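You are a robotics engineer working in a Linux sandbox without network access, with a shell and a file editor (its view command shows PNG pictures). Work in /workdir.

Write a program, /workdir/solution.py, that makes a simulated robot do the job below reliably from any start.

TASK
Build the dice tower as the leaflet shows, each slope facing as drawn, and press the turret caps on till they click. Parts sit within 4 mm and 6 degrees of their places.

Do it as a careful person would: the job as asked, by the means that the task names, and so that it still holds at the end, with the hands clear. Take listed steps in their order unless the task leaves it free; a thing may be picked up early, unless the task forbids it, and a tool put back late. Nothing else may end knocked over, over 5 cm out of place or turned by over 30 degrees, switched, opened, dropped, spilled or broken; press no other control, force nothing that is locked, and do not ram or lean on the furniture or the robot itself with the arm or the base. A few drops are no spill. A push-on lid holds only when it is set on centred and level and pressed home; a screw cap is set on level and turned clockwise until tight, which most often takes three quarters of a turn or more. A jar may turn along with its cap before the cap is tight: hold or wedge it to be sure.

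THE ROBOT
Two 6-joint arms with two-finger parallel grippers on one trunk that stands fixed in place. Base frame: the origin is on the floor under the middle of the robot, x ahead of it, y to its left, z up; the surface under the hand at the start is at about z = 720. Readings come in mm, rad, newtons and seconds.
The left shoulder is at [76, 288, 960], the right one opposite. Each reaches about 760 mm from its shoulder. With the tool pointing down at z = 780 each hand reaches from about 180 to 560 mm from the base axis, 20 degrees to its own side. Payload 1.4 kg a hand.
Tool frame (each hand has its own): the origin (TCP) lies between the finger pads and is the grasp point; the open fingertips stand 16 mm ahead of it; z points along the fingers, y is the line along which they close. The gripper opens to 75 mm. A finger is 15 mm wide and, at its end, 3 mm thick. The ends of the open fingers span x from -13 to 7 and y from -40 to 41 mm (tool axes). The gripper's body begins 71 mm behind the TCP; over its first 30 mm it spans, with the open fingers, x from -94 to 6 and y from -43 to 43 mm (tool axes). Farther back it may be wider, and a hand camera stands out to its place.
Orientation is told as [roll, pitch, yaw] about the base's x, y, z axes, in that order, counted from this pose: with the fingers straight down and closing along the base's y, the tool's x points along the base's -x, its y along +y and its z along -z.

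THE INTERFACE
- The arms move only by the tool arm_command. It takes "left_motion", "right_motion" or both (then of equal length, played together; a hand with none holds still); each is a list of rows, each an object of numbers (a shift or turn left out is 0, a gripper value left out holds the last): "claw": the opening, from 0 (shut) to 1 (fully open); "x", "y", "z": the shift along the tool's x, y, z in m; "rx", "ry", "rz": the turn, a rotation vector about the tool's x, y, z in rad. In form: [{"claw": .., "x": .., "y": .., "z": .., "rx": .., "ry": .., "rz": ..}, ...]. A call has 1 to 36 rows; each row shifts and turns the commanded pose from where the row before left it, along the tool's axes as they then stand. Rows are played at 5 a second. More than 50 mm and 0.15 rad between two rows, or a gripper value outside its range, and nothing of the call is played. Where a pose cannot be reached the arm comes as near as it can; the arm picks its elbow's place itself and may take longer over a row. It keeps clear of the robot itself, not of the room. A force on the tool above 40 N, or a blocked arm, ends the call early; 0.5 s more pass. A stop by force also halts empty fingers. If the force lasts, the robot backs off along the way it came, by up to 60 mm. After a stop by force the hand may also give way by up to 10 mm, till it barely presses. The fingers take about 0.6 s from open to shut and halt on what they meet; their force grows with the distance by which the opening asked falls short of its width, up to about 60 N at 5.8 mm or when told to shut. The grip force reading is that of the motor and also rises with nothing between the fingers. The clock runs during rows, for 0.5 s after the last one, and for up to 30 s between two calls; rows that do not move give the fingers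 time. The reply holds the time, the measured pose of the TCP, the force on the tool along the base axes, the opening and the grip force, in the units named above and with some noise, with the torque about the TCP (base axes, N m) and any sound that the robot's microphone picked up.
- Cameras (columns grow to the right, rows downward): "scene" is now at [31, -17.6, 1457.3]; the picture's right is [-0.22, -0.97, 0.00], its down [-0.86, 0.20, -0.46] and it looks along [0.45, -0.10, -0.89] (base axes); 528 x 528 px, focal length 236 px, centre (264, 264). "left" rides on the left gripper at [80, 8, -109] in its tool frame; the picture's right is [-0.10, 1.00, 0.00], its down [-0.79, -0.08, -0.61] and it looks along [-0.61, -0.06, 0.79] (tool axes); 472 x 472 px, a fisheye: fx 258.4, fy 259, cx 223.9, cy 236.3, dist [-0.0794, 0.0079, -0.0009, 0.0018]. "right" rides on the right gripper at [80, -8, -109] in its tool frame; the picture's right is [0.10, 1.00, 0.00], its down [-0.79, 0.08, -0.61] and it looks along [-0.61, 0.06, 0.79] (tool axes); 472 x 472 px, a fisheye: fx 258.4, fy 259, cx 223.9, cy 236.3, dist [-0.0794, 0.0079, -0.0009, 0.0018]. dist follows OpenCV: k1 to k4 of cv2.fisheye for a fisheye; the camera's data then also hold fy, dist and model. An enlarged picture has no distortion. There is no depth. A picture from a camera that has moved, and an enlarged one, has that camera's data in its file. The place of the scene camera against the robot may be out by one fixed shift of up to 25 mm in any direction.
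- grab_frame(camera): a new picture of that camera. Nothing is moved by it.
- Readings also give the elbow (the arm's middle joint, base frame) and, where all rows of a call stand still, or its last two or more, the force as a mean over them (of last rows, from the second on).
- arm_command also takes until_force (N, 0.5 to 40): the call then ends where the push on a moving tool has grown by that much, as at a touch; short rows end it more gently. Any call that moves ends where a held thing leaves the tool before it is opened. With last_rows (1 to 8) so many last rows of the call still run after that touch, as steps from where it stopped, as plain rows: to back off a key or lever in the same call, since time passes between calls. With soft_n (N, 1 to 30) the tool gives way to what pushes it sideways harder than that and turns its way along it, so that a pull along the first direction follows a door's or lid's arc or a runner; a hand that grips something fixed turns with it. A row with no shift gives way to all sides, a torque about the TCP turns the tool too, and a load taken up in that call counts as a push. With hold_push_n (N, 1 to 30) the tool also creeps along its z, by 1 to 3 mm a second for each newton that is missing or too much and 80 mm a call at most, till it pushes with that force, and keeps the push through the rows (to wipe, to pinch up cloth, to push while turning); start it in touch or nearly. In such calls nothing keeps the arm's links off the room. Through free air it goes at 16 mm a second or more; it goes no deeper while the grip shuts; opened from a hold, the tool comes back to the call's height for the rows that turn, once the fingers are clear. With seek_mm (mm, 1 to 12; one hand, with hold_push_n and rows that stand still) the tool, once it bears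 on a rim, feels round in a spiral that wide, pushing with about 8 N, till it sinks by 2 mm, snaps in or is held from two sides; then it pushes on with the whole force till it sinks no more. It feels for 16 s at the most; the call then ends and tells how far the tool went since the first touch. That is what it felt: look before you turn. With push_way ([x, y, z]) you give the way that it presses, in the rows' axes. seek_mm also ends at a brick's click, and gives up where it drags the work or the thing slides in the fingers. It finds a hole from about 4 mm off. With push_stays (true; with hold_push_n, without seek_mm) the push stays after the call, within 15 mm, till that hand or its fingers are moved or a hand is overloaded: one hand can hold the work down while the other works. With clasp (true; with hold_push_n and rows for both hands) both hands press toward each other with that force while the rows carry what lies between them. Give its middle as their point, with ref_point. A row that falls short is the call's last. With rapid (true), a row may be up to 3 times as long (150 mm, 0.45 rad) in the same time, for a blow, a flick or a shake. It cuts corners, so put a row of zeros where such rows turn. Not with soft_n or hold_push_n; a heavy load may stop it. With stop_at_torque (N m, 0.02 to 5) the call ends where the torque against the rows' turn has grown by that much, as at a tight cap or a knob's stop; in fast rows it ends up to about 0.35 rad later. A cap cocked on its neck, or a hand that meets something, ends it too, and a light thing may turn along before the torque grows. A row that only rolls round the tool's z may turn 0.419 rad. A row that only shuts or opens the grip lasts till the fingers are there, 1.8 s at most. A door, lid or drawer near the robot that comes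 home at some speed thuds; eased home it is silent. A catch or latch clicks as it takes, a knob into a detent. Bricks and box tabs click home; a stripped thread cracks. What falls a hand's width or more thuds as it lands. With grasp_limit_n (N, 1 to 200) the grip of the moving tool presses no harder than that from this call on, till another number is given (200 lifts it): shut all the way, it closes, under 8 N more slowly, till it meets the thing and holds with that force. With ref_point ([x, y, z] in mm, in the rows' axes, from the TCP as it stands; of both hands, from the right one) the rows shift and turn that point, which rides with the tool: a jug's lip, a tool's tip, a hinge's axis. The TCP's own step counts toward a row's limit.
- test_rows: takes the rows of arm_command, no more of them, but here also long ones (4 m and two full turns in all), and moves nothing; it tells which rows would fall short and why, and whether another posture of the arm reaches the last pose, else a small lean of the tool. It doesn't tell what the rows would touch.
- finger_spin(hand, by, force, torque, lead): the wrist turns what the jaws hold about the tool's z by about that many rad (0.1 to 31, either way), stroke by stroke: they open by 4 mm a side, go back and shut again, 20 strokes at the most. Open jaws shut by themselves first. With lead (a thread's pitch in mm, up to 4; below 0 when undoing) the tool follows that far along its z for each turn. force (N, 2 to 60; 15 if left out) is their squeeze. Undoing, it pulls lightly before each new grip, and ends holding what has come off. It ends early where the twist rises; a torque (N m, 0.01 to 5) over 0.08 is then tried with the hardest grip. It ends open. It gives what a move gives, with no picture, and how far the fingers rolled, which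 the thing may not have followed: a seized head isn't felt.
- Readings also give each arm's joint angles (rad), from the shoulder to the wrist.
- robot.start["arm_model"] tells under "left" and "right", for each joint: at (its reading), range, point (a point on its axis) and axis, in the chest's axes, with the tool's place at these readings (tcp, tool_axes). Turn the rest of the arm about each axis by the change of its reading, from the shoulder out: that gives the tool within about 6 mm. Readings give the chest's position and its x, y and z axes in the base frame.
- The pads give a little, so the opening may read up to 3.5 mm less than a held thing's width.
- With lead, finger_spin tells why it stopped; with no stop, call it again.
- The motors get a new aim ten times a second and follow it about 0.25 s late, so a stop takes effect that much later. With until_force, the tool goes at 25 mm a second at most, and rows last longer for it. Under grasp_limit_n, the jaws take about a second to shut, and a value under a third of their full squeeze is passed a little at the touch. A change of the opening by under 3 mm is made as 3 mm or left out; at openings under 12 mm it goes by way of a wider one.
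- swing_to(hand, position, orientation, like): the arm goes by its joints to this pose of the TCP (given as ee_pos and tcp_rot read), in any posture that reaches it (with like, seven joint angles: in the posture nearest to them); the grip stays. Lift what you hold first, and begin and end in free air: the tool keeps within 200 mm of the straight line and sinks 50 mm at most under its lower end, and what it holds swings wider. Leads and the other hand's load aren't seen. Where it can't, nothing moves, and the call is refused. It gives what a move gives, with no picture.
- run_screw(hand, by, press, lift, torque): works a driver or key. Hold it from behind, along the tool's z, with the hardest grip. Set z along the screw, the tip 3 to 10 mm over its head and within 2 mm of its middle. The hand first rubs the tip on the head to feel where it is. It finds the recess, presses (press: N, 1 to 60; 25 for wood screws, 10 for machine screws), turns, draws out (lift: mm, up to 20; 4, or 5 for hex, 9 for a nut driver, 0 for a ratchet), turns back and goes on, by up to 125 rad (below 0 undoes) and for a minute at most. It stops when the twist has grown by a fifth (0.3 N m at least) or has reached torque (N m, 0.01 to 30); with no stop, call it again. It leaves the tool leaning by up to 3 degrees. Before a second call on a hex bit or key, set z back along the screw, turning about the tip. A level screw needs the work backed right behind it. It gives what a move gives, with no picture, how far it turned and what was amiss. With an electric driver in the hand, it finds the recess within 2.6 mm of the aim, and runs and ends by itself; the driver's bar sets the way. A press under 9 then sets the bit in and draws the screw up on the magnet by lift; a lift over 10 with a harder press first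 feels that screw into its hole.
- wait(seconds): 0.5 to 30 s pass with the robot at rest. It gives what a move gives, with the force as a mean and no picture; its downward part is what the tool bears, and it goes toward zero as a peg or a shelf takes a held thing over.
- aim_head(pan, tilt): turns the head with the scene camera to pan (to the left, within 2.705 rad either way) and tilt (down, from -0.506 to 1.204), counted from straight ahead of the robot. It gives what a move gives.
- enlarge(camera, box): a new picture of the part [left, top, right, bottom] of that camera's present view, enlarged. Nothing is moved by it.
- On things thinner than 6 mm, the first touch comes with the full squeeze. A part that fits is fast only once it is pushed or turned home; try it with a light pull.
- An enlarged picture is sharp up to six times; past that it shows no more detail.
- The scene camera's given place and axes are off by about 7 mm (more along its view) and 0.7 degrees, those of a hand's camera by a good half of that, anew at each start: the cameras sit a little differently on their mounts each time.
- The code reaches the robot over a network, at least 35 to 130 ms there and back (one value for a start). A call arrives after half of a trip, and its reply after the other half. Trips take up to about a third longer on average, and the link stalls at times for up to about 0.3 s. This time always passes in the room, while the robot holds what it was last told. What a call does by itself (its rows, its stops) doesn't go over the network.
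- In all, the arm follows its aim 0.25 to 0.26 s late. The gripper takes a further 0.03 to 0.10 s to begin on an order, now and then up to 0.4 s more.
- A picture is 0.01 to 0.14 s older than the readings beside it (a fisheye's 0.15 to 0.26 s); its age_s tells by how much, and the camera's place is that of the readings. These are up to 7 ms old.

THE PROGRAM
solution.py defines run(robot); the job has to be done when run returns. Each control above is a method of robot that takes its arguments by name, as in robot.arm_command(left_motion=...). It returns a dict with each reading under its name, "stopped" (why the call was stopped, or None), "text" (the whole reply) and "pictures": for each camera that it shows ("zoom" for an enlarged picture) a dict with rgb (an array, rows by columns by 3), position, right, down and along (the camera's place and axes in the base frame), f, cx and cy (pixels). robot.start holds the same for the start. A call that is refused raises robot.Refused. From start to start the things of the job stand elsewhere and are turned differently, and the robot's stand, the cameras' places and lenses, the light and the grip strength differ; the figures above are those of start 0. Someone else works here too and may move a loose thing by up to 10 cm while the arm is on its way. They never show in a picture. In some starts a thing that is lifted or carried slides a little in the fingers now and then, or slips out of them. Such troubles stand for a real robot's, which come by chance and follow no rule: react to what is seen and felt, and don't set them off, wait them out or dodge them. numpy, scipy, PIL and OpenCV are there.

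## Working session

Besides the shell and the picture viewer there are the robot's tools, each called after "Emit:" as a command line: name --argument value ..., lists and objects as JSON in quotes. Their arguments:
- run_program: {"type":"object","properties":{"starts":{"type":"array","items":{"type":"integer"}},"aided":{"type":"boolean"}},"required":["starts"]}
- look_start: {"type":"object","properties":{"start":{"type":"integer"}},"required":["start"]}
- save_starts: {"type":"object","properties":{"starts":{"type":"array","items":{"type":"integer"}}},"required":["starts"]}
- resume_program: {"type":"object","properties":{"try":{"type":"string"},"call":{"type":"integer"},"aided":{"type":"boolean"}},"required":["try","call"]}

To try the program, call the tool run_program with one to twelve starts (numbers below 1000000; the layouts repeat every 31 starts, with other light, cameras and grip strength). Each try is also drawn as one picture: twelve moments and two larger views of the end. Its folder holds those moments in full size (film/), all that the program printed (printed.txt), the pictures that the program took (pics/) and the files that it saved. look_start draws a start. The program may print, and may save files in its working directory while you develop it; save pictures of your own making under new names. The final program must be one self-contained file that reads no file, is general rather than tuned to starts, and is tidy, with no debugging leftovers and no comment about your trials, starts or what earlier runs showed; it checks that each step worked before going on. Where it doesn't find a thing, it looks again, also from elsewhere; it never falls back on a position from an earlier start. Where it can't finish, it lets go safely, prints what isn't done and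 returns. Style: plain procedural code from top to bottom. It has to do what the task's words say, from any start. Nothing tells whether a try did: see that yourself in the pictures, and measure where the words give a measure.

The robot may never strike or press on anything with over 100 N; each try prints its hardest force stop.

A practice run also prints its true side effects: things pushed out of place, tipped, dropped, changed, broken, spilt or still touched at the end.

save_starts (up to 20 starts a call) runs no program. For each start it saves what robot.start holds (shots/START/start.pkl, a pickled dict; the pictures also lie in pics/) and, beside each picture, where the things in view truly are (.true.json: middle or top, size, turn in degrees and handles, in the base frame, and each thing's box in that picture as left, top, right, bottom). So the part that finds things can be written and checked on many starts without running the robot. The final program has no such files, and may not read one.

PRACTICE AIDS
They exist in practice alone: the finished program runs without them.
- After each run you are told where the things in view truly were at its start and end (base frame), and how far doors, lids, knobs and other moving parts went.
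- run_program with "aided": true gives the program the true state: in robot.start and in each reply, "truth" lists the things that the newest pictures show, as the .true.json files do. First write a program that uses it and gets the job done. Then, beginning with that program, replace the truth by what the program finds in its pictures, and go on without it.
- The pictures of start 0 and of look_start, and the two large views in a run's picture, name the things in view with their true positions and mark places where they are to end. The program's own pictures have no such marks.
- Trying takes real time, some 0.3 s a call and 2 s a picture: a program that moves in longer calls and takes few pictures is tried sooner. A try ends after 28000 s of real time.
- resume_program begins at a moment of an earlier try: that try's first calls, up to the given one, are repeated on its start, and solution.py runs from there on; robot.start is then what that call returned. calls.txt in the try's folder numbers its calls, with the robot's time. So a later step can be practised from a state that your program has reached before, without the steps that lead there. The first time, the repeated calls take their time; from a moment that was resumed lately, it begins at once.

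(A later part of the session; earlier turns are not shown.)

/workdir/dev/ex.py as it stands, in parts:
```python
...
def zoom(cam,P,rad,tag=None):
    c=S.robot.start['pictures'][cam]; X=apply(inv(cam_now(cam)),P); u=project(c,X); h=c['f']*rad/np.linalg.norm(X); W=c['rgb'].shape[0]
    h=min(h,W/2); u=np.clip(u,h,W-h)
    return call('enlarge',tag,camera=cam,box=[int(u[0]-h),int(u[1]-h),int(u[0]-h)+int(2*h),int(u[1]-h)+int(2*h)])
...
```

Emit:
run_program --starts '[121,122,123,124,125,126,127,128,129,130,131,132]'

```text
start 121: the program ran to its end; ended at 2057 s after 1148 calls; force stops 0; side effects: none; picture: runs/053_start121/film.png
truly, at the start (base frame, mm): dice tower base middle [584.0, 1.0, 792.0], turned -87.0 degrees; dice ramp middle [336.0, 72.0, 742.0], turned -61.0 degrees; dice chute middle [438.0, 30.0, 742.0], turned -97.0 degrees; dice chute middle [377.0, 283.0, 750.0], turned 101.0 degrees; corner post middle [352.0, -233.0, 813.0], turned -90.0 degrees; corner post middle [352.0, -288.0, 813.0], turned -90.0 degrees; corner post middle [352.0, -343.0, 813.0], turned -90.0 degrees; corner post middle [352.0, -398.0, 813.0], turned -90.0 degrees; wall panel middle [532.0, -232.0, 794.0], turned 0.0 degrees; wall panel middle [532.0, -342.0, 794.0], turned 0.0 degrees; gate panel middle [532.0, -397.0, 794.0], turned 0.0 degrees; window panel middle [532.0, -287.0, 794.0], turned 0.0 degrees; tower crown middle [554.0, 238.0, 741.0], turned 7.0 degrees; end fence middle [417.0, -273.0, 745.0], turned -90.0 degrees; turret cap middle [295.0, 212.0, 731.0], turned 149.0 degrees; turret cap middle [463.0, 347.0, 739.0], turned -69.0 degrees
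truly, at the end (base frame, mm): dice tower base middle [421.0, -88.0, 792.0], turned -4.0 degrees; dice ramp middle [360.0, -84.0, 765.0], turned -4.0 degrees; dice chute middle [360.0, -84.0, 809.0], turned 176.0 degrees; dice chute middle [360.0, -84.0, 853.0], turned -4.0 degrees; corner post middle [408.0, -42.0, 813.0], turned -4.0 degrees; corner post middle [318.0, -36.0, 813.0], turned -4.0 degrees; corner post middle [401.0, -132.0, 813.0], turned 176.0 degrees; corner post middle [312.0, -125.0, 813.0], turned 86.0 degrees; wall panel middle [363.0, -39.0, 809.0], turned -4.0 degrees; wall panel middle [315.0, -80.0, 809.0], turned 86.0 degrees; gate panel middle [404.0, -88.0, 809.0], turned 86.0 degrees; window panel middle [357.0, -129.0, 809.0], turned -5.0 degrees; tower crown middle [359.0, -84.0, 891.0], turned -5.0 degrees; end fence middle [534.0, -96.0, 745.0], turned -94.0 degrees; turret cap middle [408.0, -42.0, 904.0], turned 164.0 degrees; turret cap middle [318.0, -36.0, 904.0], turned 163.0 degrees
Trying again: the chute is not where it was.
The tower is built.

start 122: the program ran to its end; ended at 2130 s after 1157 calls; force stops 0; side effects: none; picture: runs/053_start122/film.png
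truly, at the start (base frame, mm): dice tower base middle [576.0, -138.0, 792.0], turned -70.0 degrees; dice ramp middle [390.0, -2.0, 742.0], turned -5.0 degrees; dice chute middle [610.0, 213.0, 748.0], turned -34.0 degrees; dice chute middle [395.0, -200.0, 742.0], turned -121.0 degrees; corner post middle [355.0, -356.0, 813.0], turned -97.0 degrees; corner post middle [348.0, -411.0, 813.0], turned -97.0 degrees; corner post middle [341.0, -466.0, 813.0], turned -97.0 degrees; corner post middle [334.0, -520.0, 813.0], turned -97.0 degrees; wall panel middle [534.0, -379.0, 794.0], turned -7.0 degrees; wall panel middle [520.0, -488.0, 794.0], turned -7.0 degrees; gate panel middle [513.0, -543.0, 794.0], turned -7.0 degrees; window panel middle [527.0, -433.0, 794.0], turned -7.0 degrees; tower crown middle [497.0, 379.0, 738.0], turned -166.0 degrees; end fence middle [414.0, -404.0, 745.0], turned -97.0 degrees; turret cap middle [423.0, 38.0, 729.0], turned -119.0 degrees; turret cap middle [475.0, 237.0, 743.0], turned -90.0 degrees
truly, at the end (base frame, mm): dice tower base middle [429.0, -171.0, 792.0], turned -14.0 degrees; dice ramp middle [368.0, -156.0, 765.0], turned -14.0 degrees; dice chute middle [368.0, -156.0, 853.0], turned -13.0 degrees; dice chute middle [368.0, -157.0, 809.0], turned 167.0 degrees; corner post middle [423.0, -123.0, 813.0], turned -14.0 degrees; corner post middle [335.0, -102.0, 813.0], turned -14.0 degrees; corner post middle [401.0, -211.0, 813.0], turned -104.0 degrees; corner post middle [314.0, -189.0, 813.0], turned -14.0 degrees; wall panel middle [379.0, -113.0, 809.0], turned -14.0 degrees; wall panel middle [324.0, -146.0, 809.0], turned 76.0 degrees; gate panel middle [413.0, -167.0, 809.0], turned 76.0 degrees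; window panel middle [358.0, -200.0, 809.0], turned -14.0 degrees; tower crown middle [368.0, -157.0, 891.0], turned 166.0 degrees; end fence middle [538.0, -198.0, 745.0], turned 76.0 degrees; turret cap middle [423.0, -123.0, 904.0], turned 76.0 degrees; turret cap middle [314.0, -189.0, 904.0], turned 126.0 degrees
Trying again: the left arm did not get there (stopped in row 4 (left hand): the held thing left the tool; the commanded pose is now the measured one).
Trying again: the left arm did not get there (stopped in row 5 (left hand): the held thing left the tool; the commanded pose is now the measured one).
The tower is built.

start 123: the program ran to its end; ended at 2085 s after 1135 calls; force stops 0; side effects: none; picture: runs/053_start123/film.png
truly, at the start (base frame, mm): dice tower base middle [542.0, -124.0, 792.0], turned -81.0 degrees; dice ramp middle [357.0, -238.0, 742.0], turned -46.0 degrees; dice chute middle [537.0, 421.0, 742.0], turned -143.0 degrees; dice chute middle [385.0, 69.0, 750.0], turned -144.0 degrees; corner post middle [302.0, -363.0, 813.0], turned -90.0 degrees; corner post middle [302.0, -418.0, 813.0], turned -90.0 degrees; corner post middle [302.0, -473.0, 813.0], turned -90.0 degrees; corner post middle [303.0, -528.0, 813.0], turned -90.0 degrees; wall panel middle [482.0, -362.0, 794.0], turned 0.0 degrees; wall panel middle [482.0, -472.0, 794.0], turned 0.0 degrees; gate panel middle [483.0, -527.0, 794.0], turned 0.0 degrees; window panel middle [482.0, -417.0, 794.0], turned 0.0 degrees; tower crown middle [286.0, -65.0, 733.0], turned -86.0 degrees; end fence middle [367.0, -402.0, 745.0], turned -90.0 degrees; turret cap middle [238.0, 99.0, 731.0], turned 73.0 degrees; turret cap middle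 [423.0, 196.0, 739.0], turned 29.0 degrees
truly, at the end (base frame, mm): dice tower base middle [438.0, -96.0, 792.0], turned -11.0 degrees; dice ramp middle [377.0, -83.0, 765.0], turned -11.0 degrees; dice chute middle [377.0, -84.0, 853.0], turned -12.0 degrees; dice chute middle [378.0, -84.0, 809.0], turned 169.0 degrees; corner post middle [430.0, -48.0, 813.0], turned 78.0 degrees; corner post middle [342.0, -30.0, 813.0], turned -11.0 degrees; corner post middle [413.0, -137.0, 813.0], turned -101.0 degrees; corner post middle [324.0, -119.0, 813.0], turned 79.0 degrees; wall panel middle [387.0, -39.0, 809.0], turned -12.0 degrees; wall panel middle [333.0, -75.0, 809.0], turned 78.0 degrees; gate panel middle [421.0, -93.0, 809.0], turned 78.0 degrees; window panel middle [369.0, -128.0, 809.0], turned -11.0 degrees; tower crown middle [377.0, -84.0, 891.0], turned 168.0 degrees; end fence middle [548.0, -119.0, 745.0], turned 79.0 degrees; turret cap middle [342.0, -30.0, 904.0], turned 133.0 degrees; turret cap middle [430.0, -48.0, 904.0], turned -146.0 degrees
Trying again: no way to take the crown.
The tower is built.

start 124: the program ran to its end; ended at 1841 s after 998 calls; force stops 0; side effects: none; picture: runs/053_start124/film.png
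truly, at the start (base frame, mm): dice tower base middle [489.0, -139.0, 792.0], turned -96.0 degrees; dice ramp middle [275.0, 116.0, 750.0], turned -111.0 degrees; dice chute middle [539.0, 379.0, 742.0], turned 117.0 degrees; dice chute middle [289.0, -110.0, 742.0], turned 1.0 degrees; corner post middle [296.0, -352.0, 813.0], turned -85.0 degrees; corner post middle [300.0, -407.0, 813.0], turned -85.0 degrees; corner post middle [304.0, -462.0, 813.0], turned -85.0 degrees; corner post middle [309.0, -517.0, 813.0], turned -85.0 degrees; wall panel middle [475.0, -338.0, 794.0], turned 5.0 degrees; wall panel middle [484.0, -448.0, 794.0], turned 5.0 degrees; gate panel middle [488.0, -502.0, 794.0], turned 5.0 degrees; window panel middle [479.0, -393.0, 794.0], turned 5.0 degrees; tower crown middle [561.0, 169.0, 739.0], turned 80.0 degrees; end fence middle [364.0, -387.0, 745.0], turned -85.0 degrees; turret cap middle [375.0, -83.0, 731.0], turned 178.0 degrees; turret cap middle [426.0, 151.0, 739.0], turned 17.0 degrees
truly, at the end (base frame, mm): dice tower base middle [430.0, -84.0, 792.0], turned -13.0 degrees; dice ramp middle [370.0, -70.0, 765.0], turned -14.0 degrees; dice chute middle [369.0, -70.0, 853.0], turned -15.0 degrees; dice chute middle [369.0, -69.0, 809.0], turned 165.0 degrees; corner post middle [423.0, -37.0, 813.0], turned 75.0 degrees; corner post middle [336.0, -15.0, 813.0], turned -14.0 degrees; corner post middle [315.0, -103.0, 813.0], turned 77.0 degrees; wall panel middle [380.0, -26.0, 809.0], turned -14.0 degrees; wall panel middle [326.0, -59.0, 809.0], turned 76.0 degrees; gate panel middle [413.0, -81.0, 809.0], turned 76.0 degrees; window panel middle [359.0, -114.0, 809.0], turned -14.0 degrees; tower crown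 middle [370.0, -70.0, 891.0], turned 77.0 degrees; end fence middle [539.0, -111.0, 745.0], turned 77.0 degrees; turret cap middle [423.0, -37.0, 904.0], turned 73.0 degrees; turret cap middle [315.0, -103.0, 904.0], turned 90.0 degrees; turret cap middle [336.0, -16.0, 904.0], turned 160.0 degrees
The tower is built.

start 125: the program ran to its end; ended at 1929 s after 1044 calls; force stops 0; side effects: none; picture: runs/053_start125/film.png
truly, at the start (base frame, mm): dice tower base middle [590.0, -96.0, 792.0], turned -87.0 degrees; dice ramp middle [419.0, -78.0, 742.0], turned 4.0 degrees; dice chute middle [576.0, 413.0, 742.0], turned 43.0 degrees; dice chute middle [344.0, -202.0, 742.0], turned 55.0 degrees; corner post middle [366.0, -332.0, 813.0], turned -100.0 degrees; corner post middle [356.0, -386.0, 813.0], turned -100.0 degrees; corner post middle [346.0, -441.0, 813.0], turned -100.0 degrees; corner post middle [337.0, -495.0, 813.0], turned -100.0 degrees; wall panel middle [543.0, -364.0, 794.0], turned -10.0 degrees; wall panel middle [524.0, -472.0, 794.0], turned -10.0 degrees; gate panel middle [514.0, -526.0, 794.0], turned -10.0 degrees; window panel middle [533.0, -418.0, 794.0], turned -10.0 degrees; tower crown middle [585.0, 124.0, 741.0], turned -104.0 degrees; end fence middle [423.0, -383.0, 745.0], turned -100.0 degrees; turret cap middle [313.0, 14.0, 731.0], turned -174.0 degrees; turret cap middle [420.0, 189.0, 739.0], turned 144.0 degrees
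truly, at the end (base frame, mm): dice tower base middle [471.0, -89.0, 792.0], turned -20.0 degrees; dice ramp middle [412.0, -68.0, 765.0], turned -20.0 degrees; dice chute middle [413.0, -68.0, 853.0], turned -20.0 degrees; dice chute middle [412.0, -68.0, 809.0], turned 160.0 degrees; corner post middle [470.0, -41.0, 813.0], turned -20.0 degrees; corner post middle [385.0, -10.0, 813.0], turned -20.0 degrees; corner post middle [439.0, -126.0, 813.0], turned -110.0 degrees; corner post middle [355.0, -95.0, 813.0], turned 70.0 degrees; wall panel middle [428.0, -26.0, 809.0], turned -20.0 degrees; wall panel middle [370.0, -52.0, 809.0], turned 70.0 degrees; gate panel middle [454.0, -84.0, 809.0], turned 70.0 degrees; window panel middle [397.0, -111.0, 809.0], turned -20.0 degrees; tower crown middle [412.0, -68.0, 891.0], turned -110.0 degrees; end fence middle [576.0, -128.0, 745.0], turned 70.0 degrees; turret cap middle [385.0, -10.0, 904.0], turned 129.0 degrees; turret cap middle [470.0, -41.0, 904.0], turned 59.0 degrees
The tower is built.

start 126: the program ran to its end; ended at 1822 s after 985 calls; force stops 0; side effects: none; picture: runs/053_start126/film.png
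truly, at the start (base frame, mm): dice tower base middle [570.0, -188.0, 792.0], turned -91.0 degrees; dice ramp middle [373.0, -188.0, 742.0], turned -155.0 degrees; dice chute middle [710.0, 233.0, 742.0], turned -23.0 degrees; dice chute middle [351.0, 109.0, 750.0], turned -91.0 degrees; corner post middle [347.0, -408.0, 813.0], turned -87.0 degrees; corner post middle [350.0, -463.0, 813.0], turned -87.0 degrees; corner post middle [352.0, -518.0, 813.0], turned -87.0 degrees; corner post middle [355.0, -573.0, 813.0], turned -87.0 degrees; wall panel middle [527.0, -400.0, 794.0], turned 3.0 degrees; wall panel middle [532.0, -509.0, 794.0], turned 3.0 degrees; gate panel middle [535.0, -564.0, 794.0], turned 3.0 degrees; window panel middle [530.0, -455.0, 794.0], turned 3.0 degrees; tower crown middle [489.0, 51.0, 741.0], turned -91.0 degrees; end fence middle [414.0, -445.0, 745.0], turned -87.0 degrees; turret cap middle [275.0, 36.0, 735.0], turned -168.0 degrees; turret cap middle [457.0, 149.0, 743.0], turned -91.0 degrees
truly, at the end (base frame, mm): dice tower base middle [446.0, -129.0, 792.0], turned -14.0 degrees; dice ramp middle [386.0, -114.0, 765.0], turned -13.0 degrees; dice chute middle [386.0, -115.0, 853.0], turned -13.0 degrees; dice chute middle [386.0, -114.0, 809.0], turned 167.0 degrees; corner post middle [353.0, -60.0, 813.0], turned -14.0 degrees; corner post middle [419.0, -169.0, 813.0], turned -104.0 degrees; corner post middle [332.0, -147.0, 813.0], turned 76.0 degrees; wall panel middle [397.0, -70.0, 809.0], turned -14.0 degrees; wall panel middle [342.0, -104.0, 809.0], turned 76.0 degrees; gate panel middle [429.0, -126.0, 809.0], turned 76.0 degrees; window panel middle [375.0, -158.0, 809.0], turned -14.0 degrees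; tower crown middle [386.0, -114.0, 891.0], turned -104.0 degrees; end fence middle [555.0, -156.0, 745.0], turned 76.0 degrees; turret cap middle [440.0, -81.0, 904.0], turned 122.0 degrees; turret cap middle [353.0, -60.0, 904.0], turned -132.0 degrees; turret cap middle [419.0, -169.0, 904.0], turned -171.0 degrees
The tower is built.

start 127: the program ran to its end; ended at 1951 s after 1068 calls; force stops 0; side effects: none; picture: runs/053_start127/film.png
truly, at the start (base frame, mm): dice tower base middle [431.0, -50.0, 792.0], turned 171.0 degrees; dice ramp middle [489.0, 98.0, 742.0], turned 140.0 degrees; dice chute middle [418.0, 221.0, 750.0], turned 60.0 degrees; dice chute middle [250.0, 351.0, 750.0], turned -113.0 degrees; corner post middle [249.0, -255.0, 813.0], turned -95.0 degrees; corner post middle [243.0, -310.0, 813.0], turned -96.0 degrees; corner post middle [238.0, -364.0, 813.0], turned -96.0 degrees; corner post middle [233.0, -419.0, 813.0], turned -96.0 degrees; wall panel middle [428.0, -272.0, 794.0], turned -6.0 degrees; wall panel middle [417.0, -382.0, 794.0], turned -6.0 degrees; gate panel middle [412.0, -437.0, 794.0], turned -6.0 degrees; window panel middle [423.0, -327.0, 794.0], turned -6.0 degrees; tower crown middle [511.0, 456.0, 738.0], turned 30.0 degrees; end fence middle [310.0, -301.0, 745.0], turned -96.0 degrees; turret cap middle [360.0, 73.0, 731.0], turned 127.0 degrees; turret cap middle [375.0, 337.0, 743.0], turned -90.0 degrees
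truly, at the end (base frame, mm): dice tower base middle [417.0, -74.0, 792.0], turned -12.0 degrees; dice ramp middle [356.0, -61.0, 765.0], turned -12.0 degrees; dice chute middle [356.0, -61.0, 809.0], turned 168.0 degrees; dice chute middle [356.0, -61.0, 853.0], turned -13.0 degrees; corner post middle [410.0, -26.0, 813.0], turned -102.0 degrees; corner post middle [321.0, -7.0, 813.0], turned -102.0 degrees; corner post middle [391.0, -114.0, 813.0], turned -103.0 degrees; corner post middle [303.0, -96.0, 813.0], turned 78.0 degrees; wall panel middle [366.0, -17.0, 809.0], turned -12.0 degrees; wall panel middle [313.0, -51.0, 809.0], turned 78.0 degrees; gate panel middle [401.0, -71.0, 809.0], turned 78.0 degrees; window panel middle [347.0, -105.0, 809.0], turned -12.0 degrees; tower crown middle [356.0, -61.0, 891.0], turned -12.0 degrees; end fence middle [527.0, -97.0, 745.0], turned -102.0 degrees; turret cap middle [410.0, -26.0, 904.0], turned 165.0 degrees; turret cap middle [321.0, -7.0, 904.0], turned -132.0 degrees
The tower is built.

start 128: the program ran to its end; ended at 2584 s after 1385 calls; force stops 0; side effects: none; picture: runs/053_start128/film.png
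truly, at the start (base frame, mm): dice tower base middle [434.0, -51.0, 792.0], turned -158.0 degrees; dice ramp middle [248.0, 14.0, 742.0], turned 90.0 degrees; dice chute middle [236.0, 390.0, 750.0], turned 147.0 degrees; dice chute middle [536.0, 117.0, 742.0], turned -56.0 degrees; corner post middle [254.0, -259.0, 813.0], turned -93.0 degrees; corner post middle [251.0, -314.0, 813.0], turned -93.0 degrees; corner post middle [248.0, -369.0, 813.0], turned -93.0 degrees; corner post middle [245.0, -424.0, 813.0], turned -93.0 degrees; wall panel middle [434.0, -270.0, 794.0], turned -3.0 degrees; wall panel middle [427.0, -379.0, 794.0], turned -3.0 degrees; gate panel middle [424.0, -434.0, 794.0], turned -3.0 degrees; window panel middle [431.0, -325.0, 794.0], turned -3.0 degrees; tower crown middle [288.0, 184.0, 741.0], turned -83.0 degrees; end fence middle [317.0, -303.0, 745.0], turned -93.0 degrees; turret cap middle [434.0, 109.0, 731.0], turned 99.0 degrees; turret cap middle [364.0, 324.0, 743.0], turned -93.0 degrees
truly, at the end (base frame, mm): dice tower base middle [437.0, -115.0, 792.0], turned -15.0 degrees; dice ramp middle [377.0, -99.0, 765.0], turned -15.0 degrees; dice chute middle [377.0, -99.0, 853.0], turned -16.0 degrees; dice chute middle [377.0, -98.0, 809.0], turned 165.0 degrees; corner post middle [432.0, -67.0, 813.0], turned -105.0 degrees; corner post middle [345.0, -44.0, 813.0], turned -15.0 degrees; corner post middle [322.0, -131.0, 813.0], turned 75.0 degrees; wall panel middle [389.0, -56.0, 809.0], turned -15.0 degrees; wall panel middle [334.0, -88.0, 809.0], turned 75.0 degrees; gate panel middle [421.0, -111.0, 809.0], turned 75.0 degrees; window panel middle [366.0, -143.0, 809.0], turned -15.0 degrees; tower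 crown middle [377.0, -99.0, 891.0], turned -14.0 degrees; end fence middle [311.0, -302.0, 755.0], turned -94.0 degrees; turret cap middle [432.0, -67.0, 904.0], turned -177.0 degrees; turret cap middle [345.0, -44.0, 904.0], turned -62.0 degrees; turret cap middle [409.0, -154.0, 904.0], turned 85.0 degrees
Trying again: the left arm did not get there (stopped in row 5 (left hand): the held thing left the tool; the commanded pose is now the measured one).
Trying again: the cap is not where it was.
Trying again: the fence is not in the fingers as it was.
Trying again: the fence is not in the fingers as it was.
Trying again: the fence is not in the fingers as it was.
Trying again: the fence is not in the fingers as it was.
Trying again: the fence is not in the fingers as it was.
Trying again: the fence is not in the fingers as it was.
Trying again: the fence is not in the fingers as it was.
Trying again: the fence is not in the fingers as it was.
Trying again: the fence is not in the fingers as it was.
Trying again: the fence is not in the fingers as it was.
Trying again: the fence is not in the fingers as it was.
Stopped: the fence is not in the fingers as it was.
Not built in: fence.

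start 129: the program ran to its end; ended at 2017 s after 1108 calls; force stops 0; side effects: none; picture: runs/053_start129/film.png
truly, at the start (base frame, mm): dice tower base middle [589.0, -4.0, 792.0], turned 72.0 degrees; dice ramp middle [362.0, 478.0, 742.0], turned -176.0 degrees; dice chute middle [360.0, 305.0, 750.0], turned 169.0 degrees; dice chute middle [392.0, 69.0, 742.0], turned -22.0 degrees; corner post middle [343.0, -240.0, 813.0], turned -91.0 degrees; corner post middle [342.0, -295.0, 813.0], turned -91.0 degrees; corner post middle [341.0, -350.0, 813.0], turned -91.0 degrees; corner post middle [339.0, -405.0, 813.0], turned -91.0 degrees; wall panel middle [523.0, -244.0, 794.0], turned -1.0 degrees; wall panel middle [521.0, -354.0, 794.0], turned -1.0 degrees; gate panel middle [519.0, -409.0, 794.0], turned -1.0 degrees; window panel middle [522.0, -299.0, 794.0], turned -1.0 degrees; tower crown middle [553.0, 291.0, 741.0], turned 82.0 degrees; end fence middle [407.0, -281.0, 745.0], turned -91.0 degrees; turret cap middle [742.0, 326.0, 731.0], turned 0.0 degrees; turret cap middle [430.0, 350.0, 739.0], turned -30.0 degrees
truly, at the end (base frame, mm): dice tower base middle [424.0, -81.0, 792.0], turned -12.0 degrees; dice ramp middle [363.0, -68.0, 765.0], turned -13.0 degrees; dice chute middle [363.0, -68.0, 853.0], turned -13.0 degrees; dice chute middle [363.0, -68.0, 809.0], turned 167.0 degrees; corner post middle [417.0, -33.0, 813.0], turned -13.0 degrees; corner post middle [329.0, -14.0, 813.0], turned -13.0 degrees; corner post middle [398.0, -122.0, 813.0], turned 167.0 degrees; corner post middle [310.0, -102.0, 813.0], turned 77.0 degrees; wall panel middle [373.0, -24.0, 809.0], turned -13.0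 degrees; wall panel middle [320.0, -57.0, 809.0], turned 77.0 degrees; gate panel middle [407.0, -78.0, 809.0], turned 78.0 degrees; window panel middle [354.0, -112.0, 809.0], turned -13.0 degrees; tower crown middle [364.0, -68.0, 891.0], turned -12.0 degrees; end fence middle [534.0, -105.0, 745.0], turned -103.0 degrees; turret cap middle [310.0, -102.0, 904.0], turned 87.0 degrees; turret cap middle [329.0, -14.0, 904.0], turned 82.0 degrees
Trying again: the right arm did not get there (stopped in row 8 (right hand): the held thing left the tool; the commanded pose is now the measured one).
Trying again: the fence is not in the fingers as it was.
The tower is built.

start 130: the program ran to its end; ended at 1848 s after 1029 calls; force stops 0; side effects: none; picture: runs/053_start130/film.png
truly, at the start (base frame, mm): dice tower base middle [492.0, -99.0, 792.0], turned -91.0 degrees; dice ramp middle [436.0, 371.0, 750.0], turned 132.0 degrees; dice chute middle [435.0, 173.0, 750.0], turned 96.0 degrees; dice chute middle [354.0, -160.0, 742.0], turned 0.0 degrees; corner post middle [312.0, -303.0, 813.0], turned -93.0 degrees; corner post middle [309.0, -358.0, 813.0], turned -93.0 degrees; corner post middle [307.0, -412.0, 813.0], turned -93.0 degrees; corner post middle [304.0, -467.0, 813.0], turned -93.0 degrees; wall panel middle [492.0, -312.0, 794.0], turned -3.0 degrees; wall panel middle [486.0, -422.0, 794.0], turned -3.0 degrees; gate panel middle [483.0, -477.0, 794.0], turned -3.0 degrees; window panel middle [489.0, -367.0, 794.0], turned -3.0 degrees; tower crown middle [562.0, 186.0, 741.0], turned -160.0 degrees; end fence middle [375.0, -346.0, 745.0], turned -93.0 degrees; turret cap middle [341.0, 406.0, 731.0],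 turned 101.0 degrees; turret cap middle [411.0, 245.0, 739.0], turned 79.0 degrees
truly, at the end (base frame, mm): dice tower base middle [397.0, -17.0, 792.0], turned -12.0 degrees; dice ramp middle [336.0, -3.0, 765.0], turned -12.0 degrees; dice chute middle [337.0, -5.0, 853.0], turned -11.0 degrees; dice chute middle [336.0, -4.0, 809.0], turned 168.0 degrees; corner post middle [390.0, 31.0, 813.0], turned -12.0 degrees; corner post middle [302.0, 50.0, 813.0], turned -12.0 degrees; corner post middle [371.0, -57.0, 813.0], turned -102.0 degrees; corner post middle [283.0, -38.0, 813.0], turned 168.0 degrees; wall panel middle [346.0, 40.0, 809.0], turned -12.0 degrees; wall panel middle [293.0, 6.0, 809.0], turned 78.0 degrees; gate panel middle [381.0, -14.0, 809.0], turned 78.0 degrees; window panel middle [327.0, -48.0, 809.0], turned -13.0 degrees; tower crown middle [337.0, -4.0, 891.0], turned 168.0 degrees; end fence middle [507.0, -40.0, 745.0], turned 78.0 degrees; turret cap middle [371.0, -57.0, 904.0], turned 161.0 degrees; turret cap middle [390.0, 31.0, 904.0], turned 50.0 degrees
The tower is built.

start 131: the program ran to its end; ended at 2555 s after 991 calls; force stops 0; side effects: none; picture: runs/053_start131/film.png
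truly, at the start (base frame, mm): dice tower base middle [492.0, -100.0, 792.0], turned -102.0 degrees; dice ramp middle [656.0, 363.0, 742.0], turned -65.0 degrees; dice chute middle [304.0, -37.0, 742.0], turned -129.0 degrees; dice chute middle [282.0, 100.0, 750.0], turned -115.0 degrees; corner post middle [307.0, -339.0, 813.0], turned -94.0 degrees; corner post middle [303.0, -394.0, 813.0], turned -94.0 degrees; corner post middle [300.0, -449.0, 813.0], turned -94.0 degrees; corner post middle [296.0, -503.0, 813.0], turned -94.0 degrees; wall panel middle [486.0, -350.0, 794.0], turned -4.0 degrees; wall panel middle [479.0, -460.0, 794.0], turned -4.0 degrees; gate panel middle [476.0, -515.0, 794.0], turned -4.0 degrees; window panel middle [483.0, -405.0, 794.0], turned -4.0 degrees; tower crown middle [547.0, 133.0, 741.0], turned 105.0 degrees; end fence middle [369.0, -383.0, 745.0], turned -94.0 degrees; turret cap middle [369.0, 335.0, 732.0], turned 13.0 degrees; turret cap middle [425.0, 237.0, 743.0], turned -90.0 degrees
truly, at the end (base frame, mm): dice tower base middle [418.0, -78.0, 792.0], turned -13.0 degrees; dice ramp middle [357.0, -65.0, 765.0], turned -13.0 degrees; dice chute middle [357.0, -65.0, 853.0], turned -12.0 degrees; dice chute middle [357.0, -65.0, 809.0], turned 168.0 degrees; corner post middle [411.0, -30.0, 813.0], turned -12.0 degrees; corner post middle [323.0, -10.0, 813.0], turned -13.0 degrees; corner post middle [391.0, -118.0, 813.0], turned -103.0 degrees; corner post middle [304.0, -98.0, 813.0], turned 77.0 degrees; wall panel middle [505.0, -152.0, 752.0], turned 82.0 degrees; wall panel middle [368.0, -20.0, 809.0], turned -12.0 degrees; gate panel middle [476.0, -515.0, 794.0], turned -4.0 degrees;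 window panel middle [482.0, -411.0, 794.0], turned -4.0 degrees; tower crown middle [547.0, 133.0, 741.0], turned 105.0 degrees; end fence middle [369.0, -383.0, 745.0], turned -94.0 degrees; turret cap middle [369.0, 335.0, 732.0], turned 13.0 degrees; turret cap middle [425.0, 237.0, 743.0], turned -90.0 degrees
Trying again: the base is not where it was.
Trying again: the wall is not where it was.
Trying again: the fingers have missed the wall.
Trying again: the wall does not slide.
Trying again: the right arm did not get there (stopped in row 6 (right hand): the held thing left the tool; the commanded pose is now the measured one).
Trying again: the fingers have missed the wall.
Stopped: no progress.
Not built in: wall, window, gate, crown, cap, cap, cap, cap, fence.

start 132: the program ran to its end; ended at 2041 s after 1101 calls; force stops 0; side effects: none; picture: runs/053_start132/film.png
truly, at the start (base frame, mm): dice tower base middle [566.0, -147.0, 792.0], turned -89.0 degrees; dice ramp middle [375.0, -163.0, 742.0], turned -20.0 degrees; dice chute middle [444.0, 433.0, 742.0], turned -159.0 degrees; dice chute middle [349.0, 145.0, 750.0], turned -75.0 degrees; corner post middle [351.0, -342.0, 813.0], turned -91.0 degrees; corner post middle [351.0, -397.0, 813.0], turned -91.0 degrees; corner post middle [350.0, -452.0, 813.0], turned -91.0 degrees; corner post middle [349.0, -507.0, 813.0], turned -91.0 degrees; wall panel middle [531.0, -345.0, 794.0], turned -1.0 degrees; wall panel middle [530.0, -454.0, 794.0], turned -1.0 degrees; gate panel middle [529.0, -509.0, 794.0], turned -1.0 degrees; window panel middle [531.0, -400.0, 794.0], turned -1.0 degrees; tower crown middle [636.0, 64.0, 738.0], turned -179.0 degrees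; end fence middle [416.0, -383.0, 745.0], turned -91.0 degrees; turret cap middle [337.0, -7.0, 731.0], turned -164.0 degrees; turret cap middle [505.0, 188.0, 739.0], turned 13.0 degrees
truly, at the end (base frame, mm): dice tower base middle [437.0, -164.0, 792.0], turned -12.0 degrees; dice ramp middle [376.0, -151.0, 765.0], turned -13.0 degrees; dice chute middle [376.0, -152.0, 853.0], turned -12.0 degrees; dice chute middle [376.0, -151.0, 809.0], turned 168.0 degrees; corner post middle [429.0, -117.0, 813.0], turned -12.0 degrees; corner post middle [341.0, -98.0, 813.0], turned -12.0 degrees; corner post middle [411.0, -205.0, 813.0], turned -102.0 degrees; corner post middle [322.0, -186.0, 813.0], turned -12.0 degrees; wall panel middle [385.0, -107.0, 809.0], turned -12.0 degrees; wall panel middle [332.0, -142.0, 809.0], turned 78.0 degrees; gate panel middle [419.0, -161.0, 809.0], turned 78.0 degrees; window panel middle [367.0, -196.0, 809.0], turned -11.0 degrees; tower crown middle [375.0, -151.0, 891.0], turned 168.0 degrees; end fence middle [546.0, -188.0, 745.0], turned 78.0 degrees; turret cap middle [429.0, -117.0, 904.0], turned 37.0 degrees; turret cap middle [341.0, -98.0, 904.0], turned -111.0 degrees
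The tower is built.
```

```bash
cd /workdir; tail -48 runs/053_start128/calls.txt | cut -c1-60 | tr '\n' ';'; ls runs/053_start128/pics | sort -n | grep png | tail -30 | tr '\n' ' '; ls runs/053_start128/pics | wc -l; cd tools && python3 - <<'EOF'
import cv2,glob,os,numpy as np
F=sorted(glob.glob('/workdir/runs/053_start128/pics/*zoom.png'),key=lambda f:int(os.path.basename(f).split('_')[0]))[-12:]
I=[]
for f in F:
    im=cv2.resize(cv2.imread(f),(400,400)); cv2.putText(im,os.path.basename(f),(5,20),0,0.6,(0,255,255),2); I.append(im)
cv2.imwrite('/tmp/f128.png',np.vstack([np.hstack(I[k:k+4]) for k in (0,4,8)]))
EOF
grep -n "fence" ../src/*.py; sed -n 40,128p ../src/2_vision.py
```

```text
1338 2475.8 s enlarge;1339 2483.1 s arm_command;1340 2483.1 s enlarge;1341 2483.2 s enlarge;1342 2483.3 s enlarge;1343 2484.1 s enlarge;1344 2490.8 s arm_command;1345 2497.5 s arm_command;1346 2497.6 s enlarge;1347 2497.6 s enlarge;1348 2497.7 s enlarge;1349 2497.8 s enlarge;1350 2497.8 s enlarge;1351 2497.9 s enlarge;1352 2507.1 s arm_command;1353 2507.1 s enlarge;1354 2514.7 s arm_command;1355 2514.7 s enlarge;1356 2514.8 s enlarge;1357 2514.8 s enlarge;1358 2515.6 s enlarge;1359 2522.5 s arm_command;1360 2529.1 s arm_command;1361 2529.2 s enlarge;1362 2529.2 s enlarge;1363 2529.3 s enlarge;1364 2529.3 s enlarge;1365 2529.4 s enlarge;1366 2529.5 s enlarge;1367 2538.8 s arm_command;1368 2538.8 s enlarge;1369 2546.2 s arm_command;1370 2546.3 s enlarge;1371 2546.3 s enlarge;1372 2546.4 s enlarge;1373 2553.7 s arm_command;1374 2553.8 s enlarge;1375 2561.1 s arm_command;1376 2563.3 s arm_command;1377 2564.8 s arm_command;1378 2566.4 s arm_command;1379 2567.9 s arm_command;1380 2569.5 s arm_command;1381 2571.7 s arm_command;1382 2573.2 s arm_command;1383 2575.0 s arm_command;1384 2577.2 s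 arm_command;1385 2584.4 s arm_command;1404_zoom.png 1405_zoom.png 1406_zoom.png 1408_zoom.png 1410_zoom.png 1411_zoom.png 1412_zoom.png 1413_zoom.png 1416_zoom.png 1417_zoom.png 1418_zoom.png 1419_zoom.png 1420_zoom.png 1421_zoom.png 1423_zoom.png 1426_zoom.png 1427_zoom.png 1428_zoom.png 1429_zoom.png 1432_zoom.png 1433_zoom.png 1434_zoom.png 1435_zoom.png 1436_zoom.png 1437_zoom.png 1439_zoom.png 1441_zoom.png 1442_zoom.png 1443_zoom.png 1445_zoom.png 1128
../src/1_parts.py:187:    fence=kind_of(plate_model("yellow", 56.5, 6, 34, (2.5, 3)), "yellow", 2, [FLAT]))
../src/1_parts.py:190:PLATES = (*PANELS, "fence")
../src/1_parts.py:193:         + [("fence", shift(65, 42.5, BOARD) @ turn(Z, np.pi / 2))])
../src/1_parts.py:227:         step_of("fence", shift(174, 0, 8) @ CROSSWISE, [22], 55, 0.5, weights=(0.3, 1, 0.2, 10, 12), tip=0.025)]
../src/7_plan.py:36:    fence=([hold((x, 0, 24), 6, abs(x) / 50) for x in (-20, 0, 20)] + [hold((x, 0, 17), 6, 3) for x in (-44, 44)]
../src/8_track.py:158:    for kind in (*kinds, "fence", "gate", "wall", "window"):
def pixels(view, points):
    """Where points, given in the camera's frame, lie in an enlarged picture."""
    return view.centre + view.f * points[..., :2] / np.maximum(points[..., 2:], 1e-3)


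def hidden(solids, eyes, points):
    """Which of the points have one of the solids between them and the eye. A solid around the eye doesn't count."""
    hit = np.zeros(len(points), bool)
    reach, ray = length(eyes - points), unit(eyes - points)
    for piece in solids:
        middle = piece.points.mean(0)
        radius = length(piece.points - middle).max()
        ahead = ((middle - points) * ray).sum(1)
        i = np.flatnonzero(~hit & (length(middle - points) ** 2 - ahead ** 2 < radius ** 2) & (ahead > -radius))
        if len(i):
            rate = ray[i] @ piece.planes[:, :3].T
            t = -(points[i] @ piece.planes[:, :3].T + piece.planes[:, 3] + 0.15) / np.where(np.abs(rate) < 1e-9, 1e-9, rate)
            enter, leave = np.where(rate <= -1e-9, t, 0).max(1), np.where(rate > -1e-9, t, 1e9).min(1)
            hit[i] = (np.maximum(enter, 0) < leave) & (leave < reach[i])
    return hit


def facing_edges(shape, eyes):
    ray = unit(eyes[..., None, :] - shape.edges)
    left, right = (ray * shape.left).sum(-1), (ray * shape.right).sum(-1)
    across = np.abs((ray * shape.along).sum(-1)) < 0.985
    return np.where(shape.smooth, left * right < 0, np.maximum(left, right) > 0.02) & across


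def in_sight(view, thing, points, i, screens):
    """Those of the thing's points, numbered i, that lie in the picture with nothing in front of them."""
    pose, camera = chained(thing.chain), chained(view.chain)
    u = pixels(view, moved(inverse(camera) @ pose, points[i]))
    i = i[((u > 4) & (u < view.size - 5)).all(1)]
    for screen in screens:
        if len(i):
            into = inverse(chained(screen.chain))
            i = i[~hidden(screen.model.solids, moved(into, camera[:3, 3]), moved(into @ pose, points[i]))]
    return i


def seen_edges(view, thing, screens):
    eye = moved(inverse(chained(thing.chain)), chained(view.chain)[:3, 3])
    return in_sight(view, thing, thing.model.edges, np.flatnonzero(facing_edges(thing.model, eye)), screens)


def trace(view, thing, i):
    """Edge points in the picture: pixels, normals, places before the camera, and pixels along the normal per mm."""
    into = inverse(chained(view.chain)) @ chained(thing.chain)
    places = moved(into, thing.model.edges[i])
    u = pixels(view, places)
    slope = np.stack([pixels(view, places + 0.01 * axis) - u for axis in np.eye(3)], -1) * 100
    way = unit(np.einsum("nij,nj->ni", slope, thing.model.along[i] @ into[:3, :3].T))
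    normal = np.c_[-way[:, 1], way[:, 0]]
    return u, normal, places, np.einsum("nij,ni->nj", slope, normal)


def nearest_edge(view, u, normal, reach):
    """How many pixels along its normal each point is from a step in colour, and how strong that is."""
    offsets = np.arange(-2 * reach - 1, 2 * reach + 2) * 0.5
    strip = 0
    for aside in (-1.5, 0, 1.5):
        p = ((u + aside * normal[:, ::-1] * (1, -1))[:, None] + normal[:, None] * offsets[:, None]).astype(np.float32)
        strip = strip + cv2.remap(view.light, p[..., 0], p[..., 1], cv2.INTER_LINEAR, borderMode=cv2.BORDER_REPLICATE)
    step = length((strip[:, 2:] - strip[:, :-2]) / (strip.mean(1, keepdims=True) + 60))
    peak = (step[:, 1:-1] >= step[:, :-2]) & (step[:, 1:-1] > step[:, 2:])
    k = np.argmax(peak * np.sqrt(np.minimum(step[:, 1:-1], 0.25)) * np.exp(-(offsets[2:-2] / reach) ** 2), axis=1)
    row = np.arange(len(u))
    a, b, c = step[row, k], step[row, k + 1], step[row, k + 2]
    return offsets[k + 2] + 0.25 * np.clip((a - c) / np.minimum(a - 2 * b + c, -1e-6), -1, 1), b * peak[row, k]


def fit(views, bodies, screens=(), reaches=(6, 4, 3, 3, 2, 2)):
    """Moves all links in doubt till model edges lie on picture edges, and notes on each body how well they do."""
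    chains = [item.chain for item in [*views, *bodies]]
    links = list({id(part): part for chain in chains for part in chain if part.doubt.any()}.values())
    column = {id(part): 6 * k for k, part in enumerate(links)}
    first = [inverse(part.pose) for part in links]
    prior = np.concatenate([1 / np.maximum(part.doubt, 1e-5) ** 2 for part in links])
    for thing in bodies:
        thing.agree, thing.count = 0.0, 0
    for number, reach in enumerate(reaches):
        if number in (0, len(reaches) // 2):
            pairs = [(view, k, seen_edges(view, thing, [*bodies, *screens])) for view in views for k, thing in enumerate(bodies)]
        found = []
        for view, k, i in pairs:
            if len(i):
                u, normal, places, gain = trace(view, bodies[k], i)
                camera = chained(view.chain)
```

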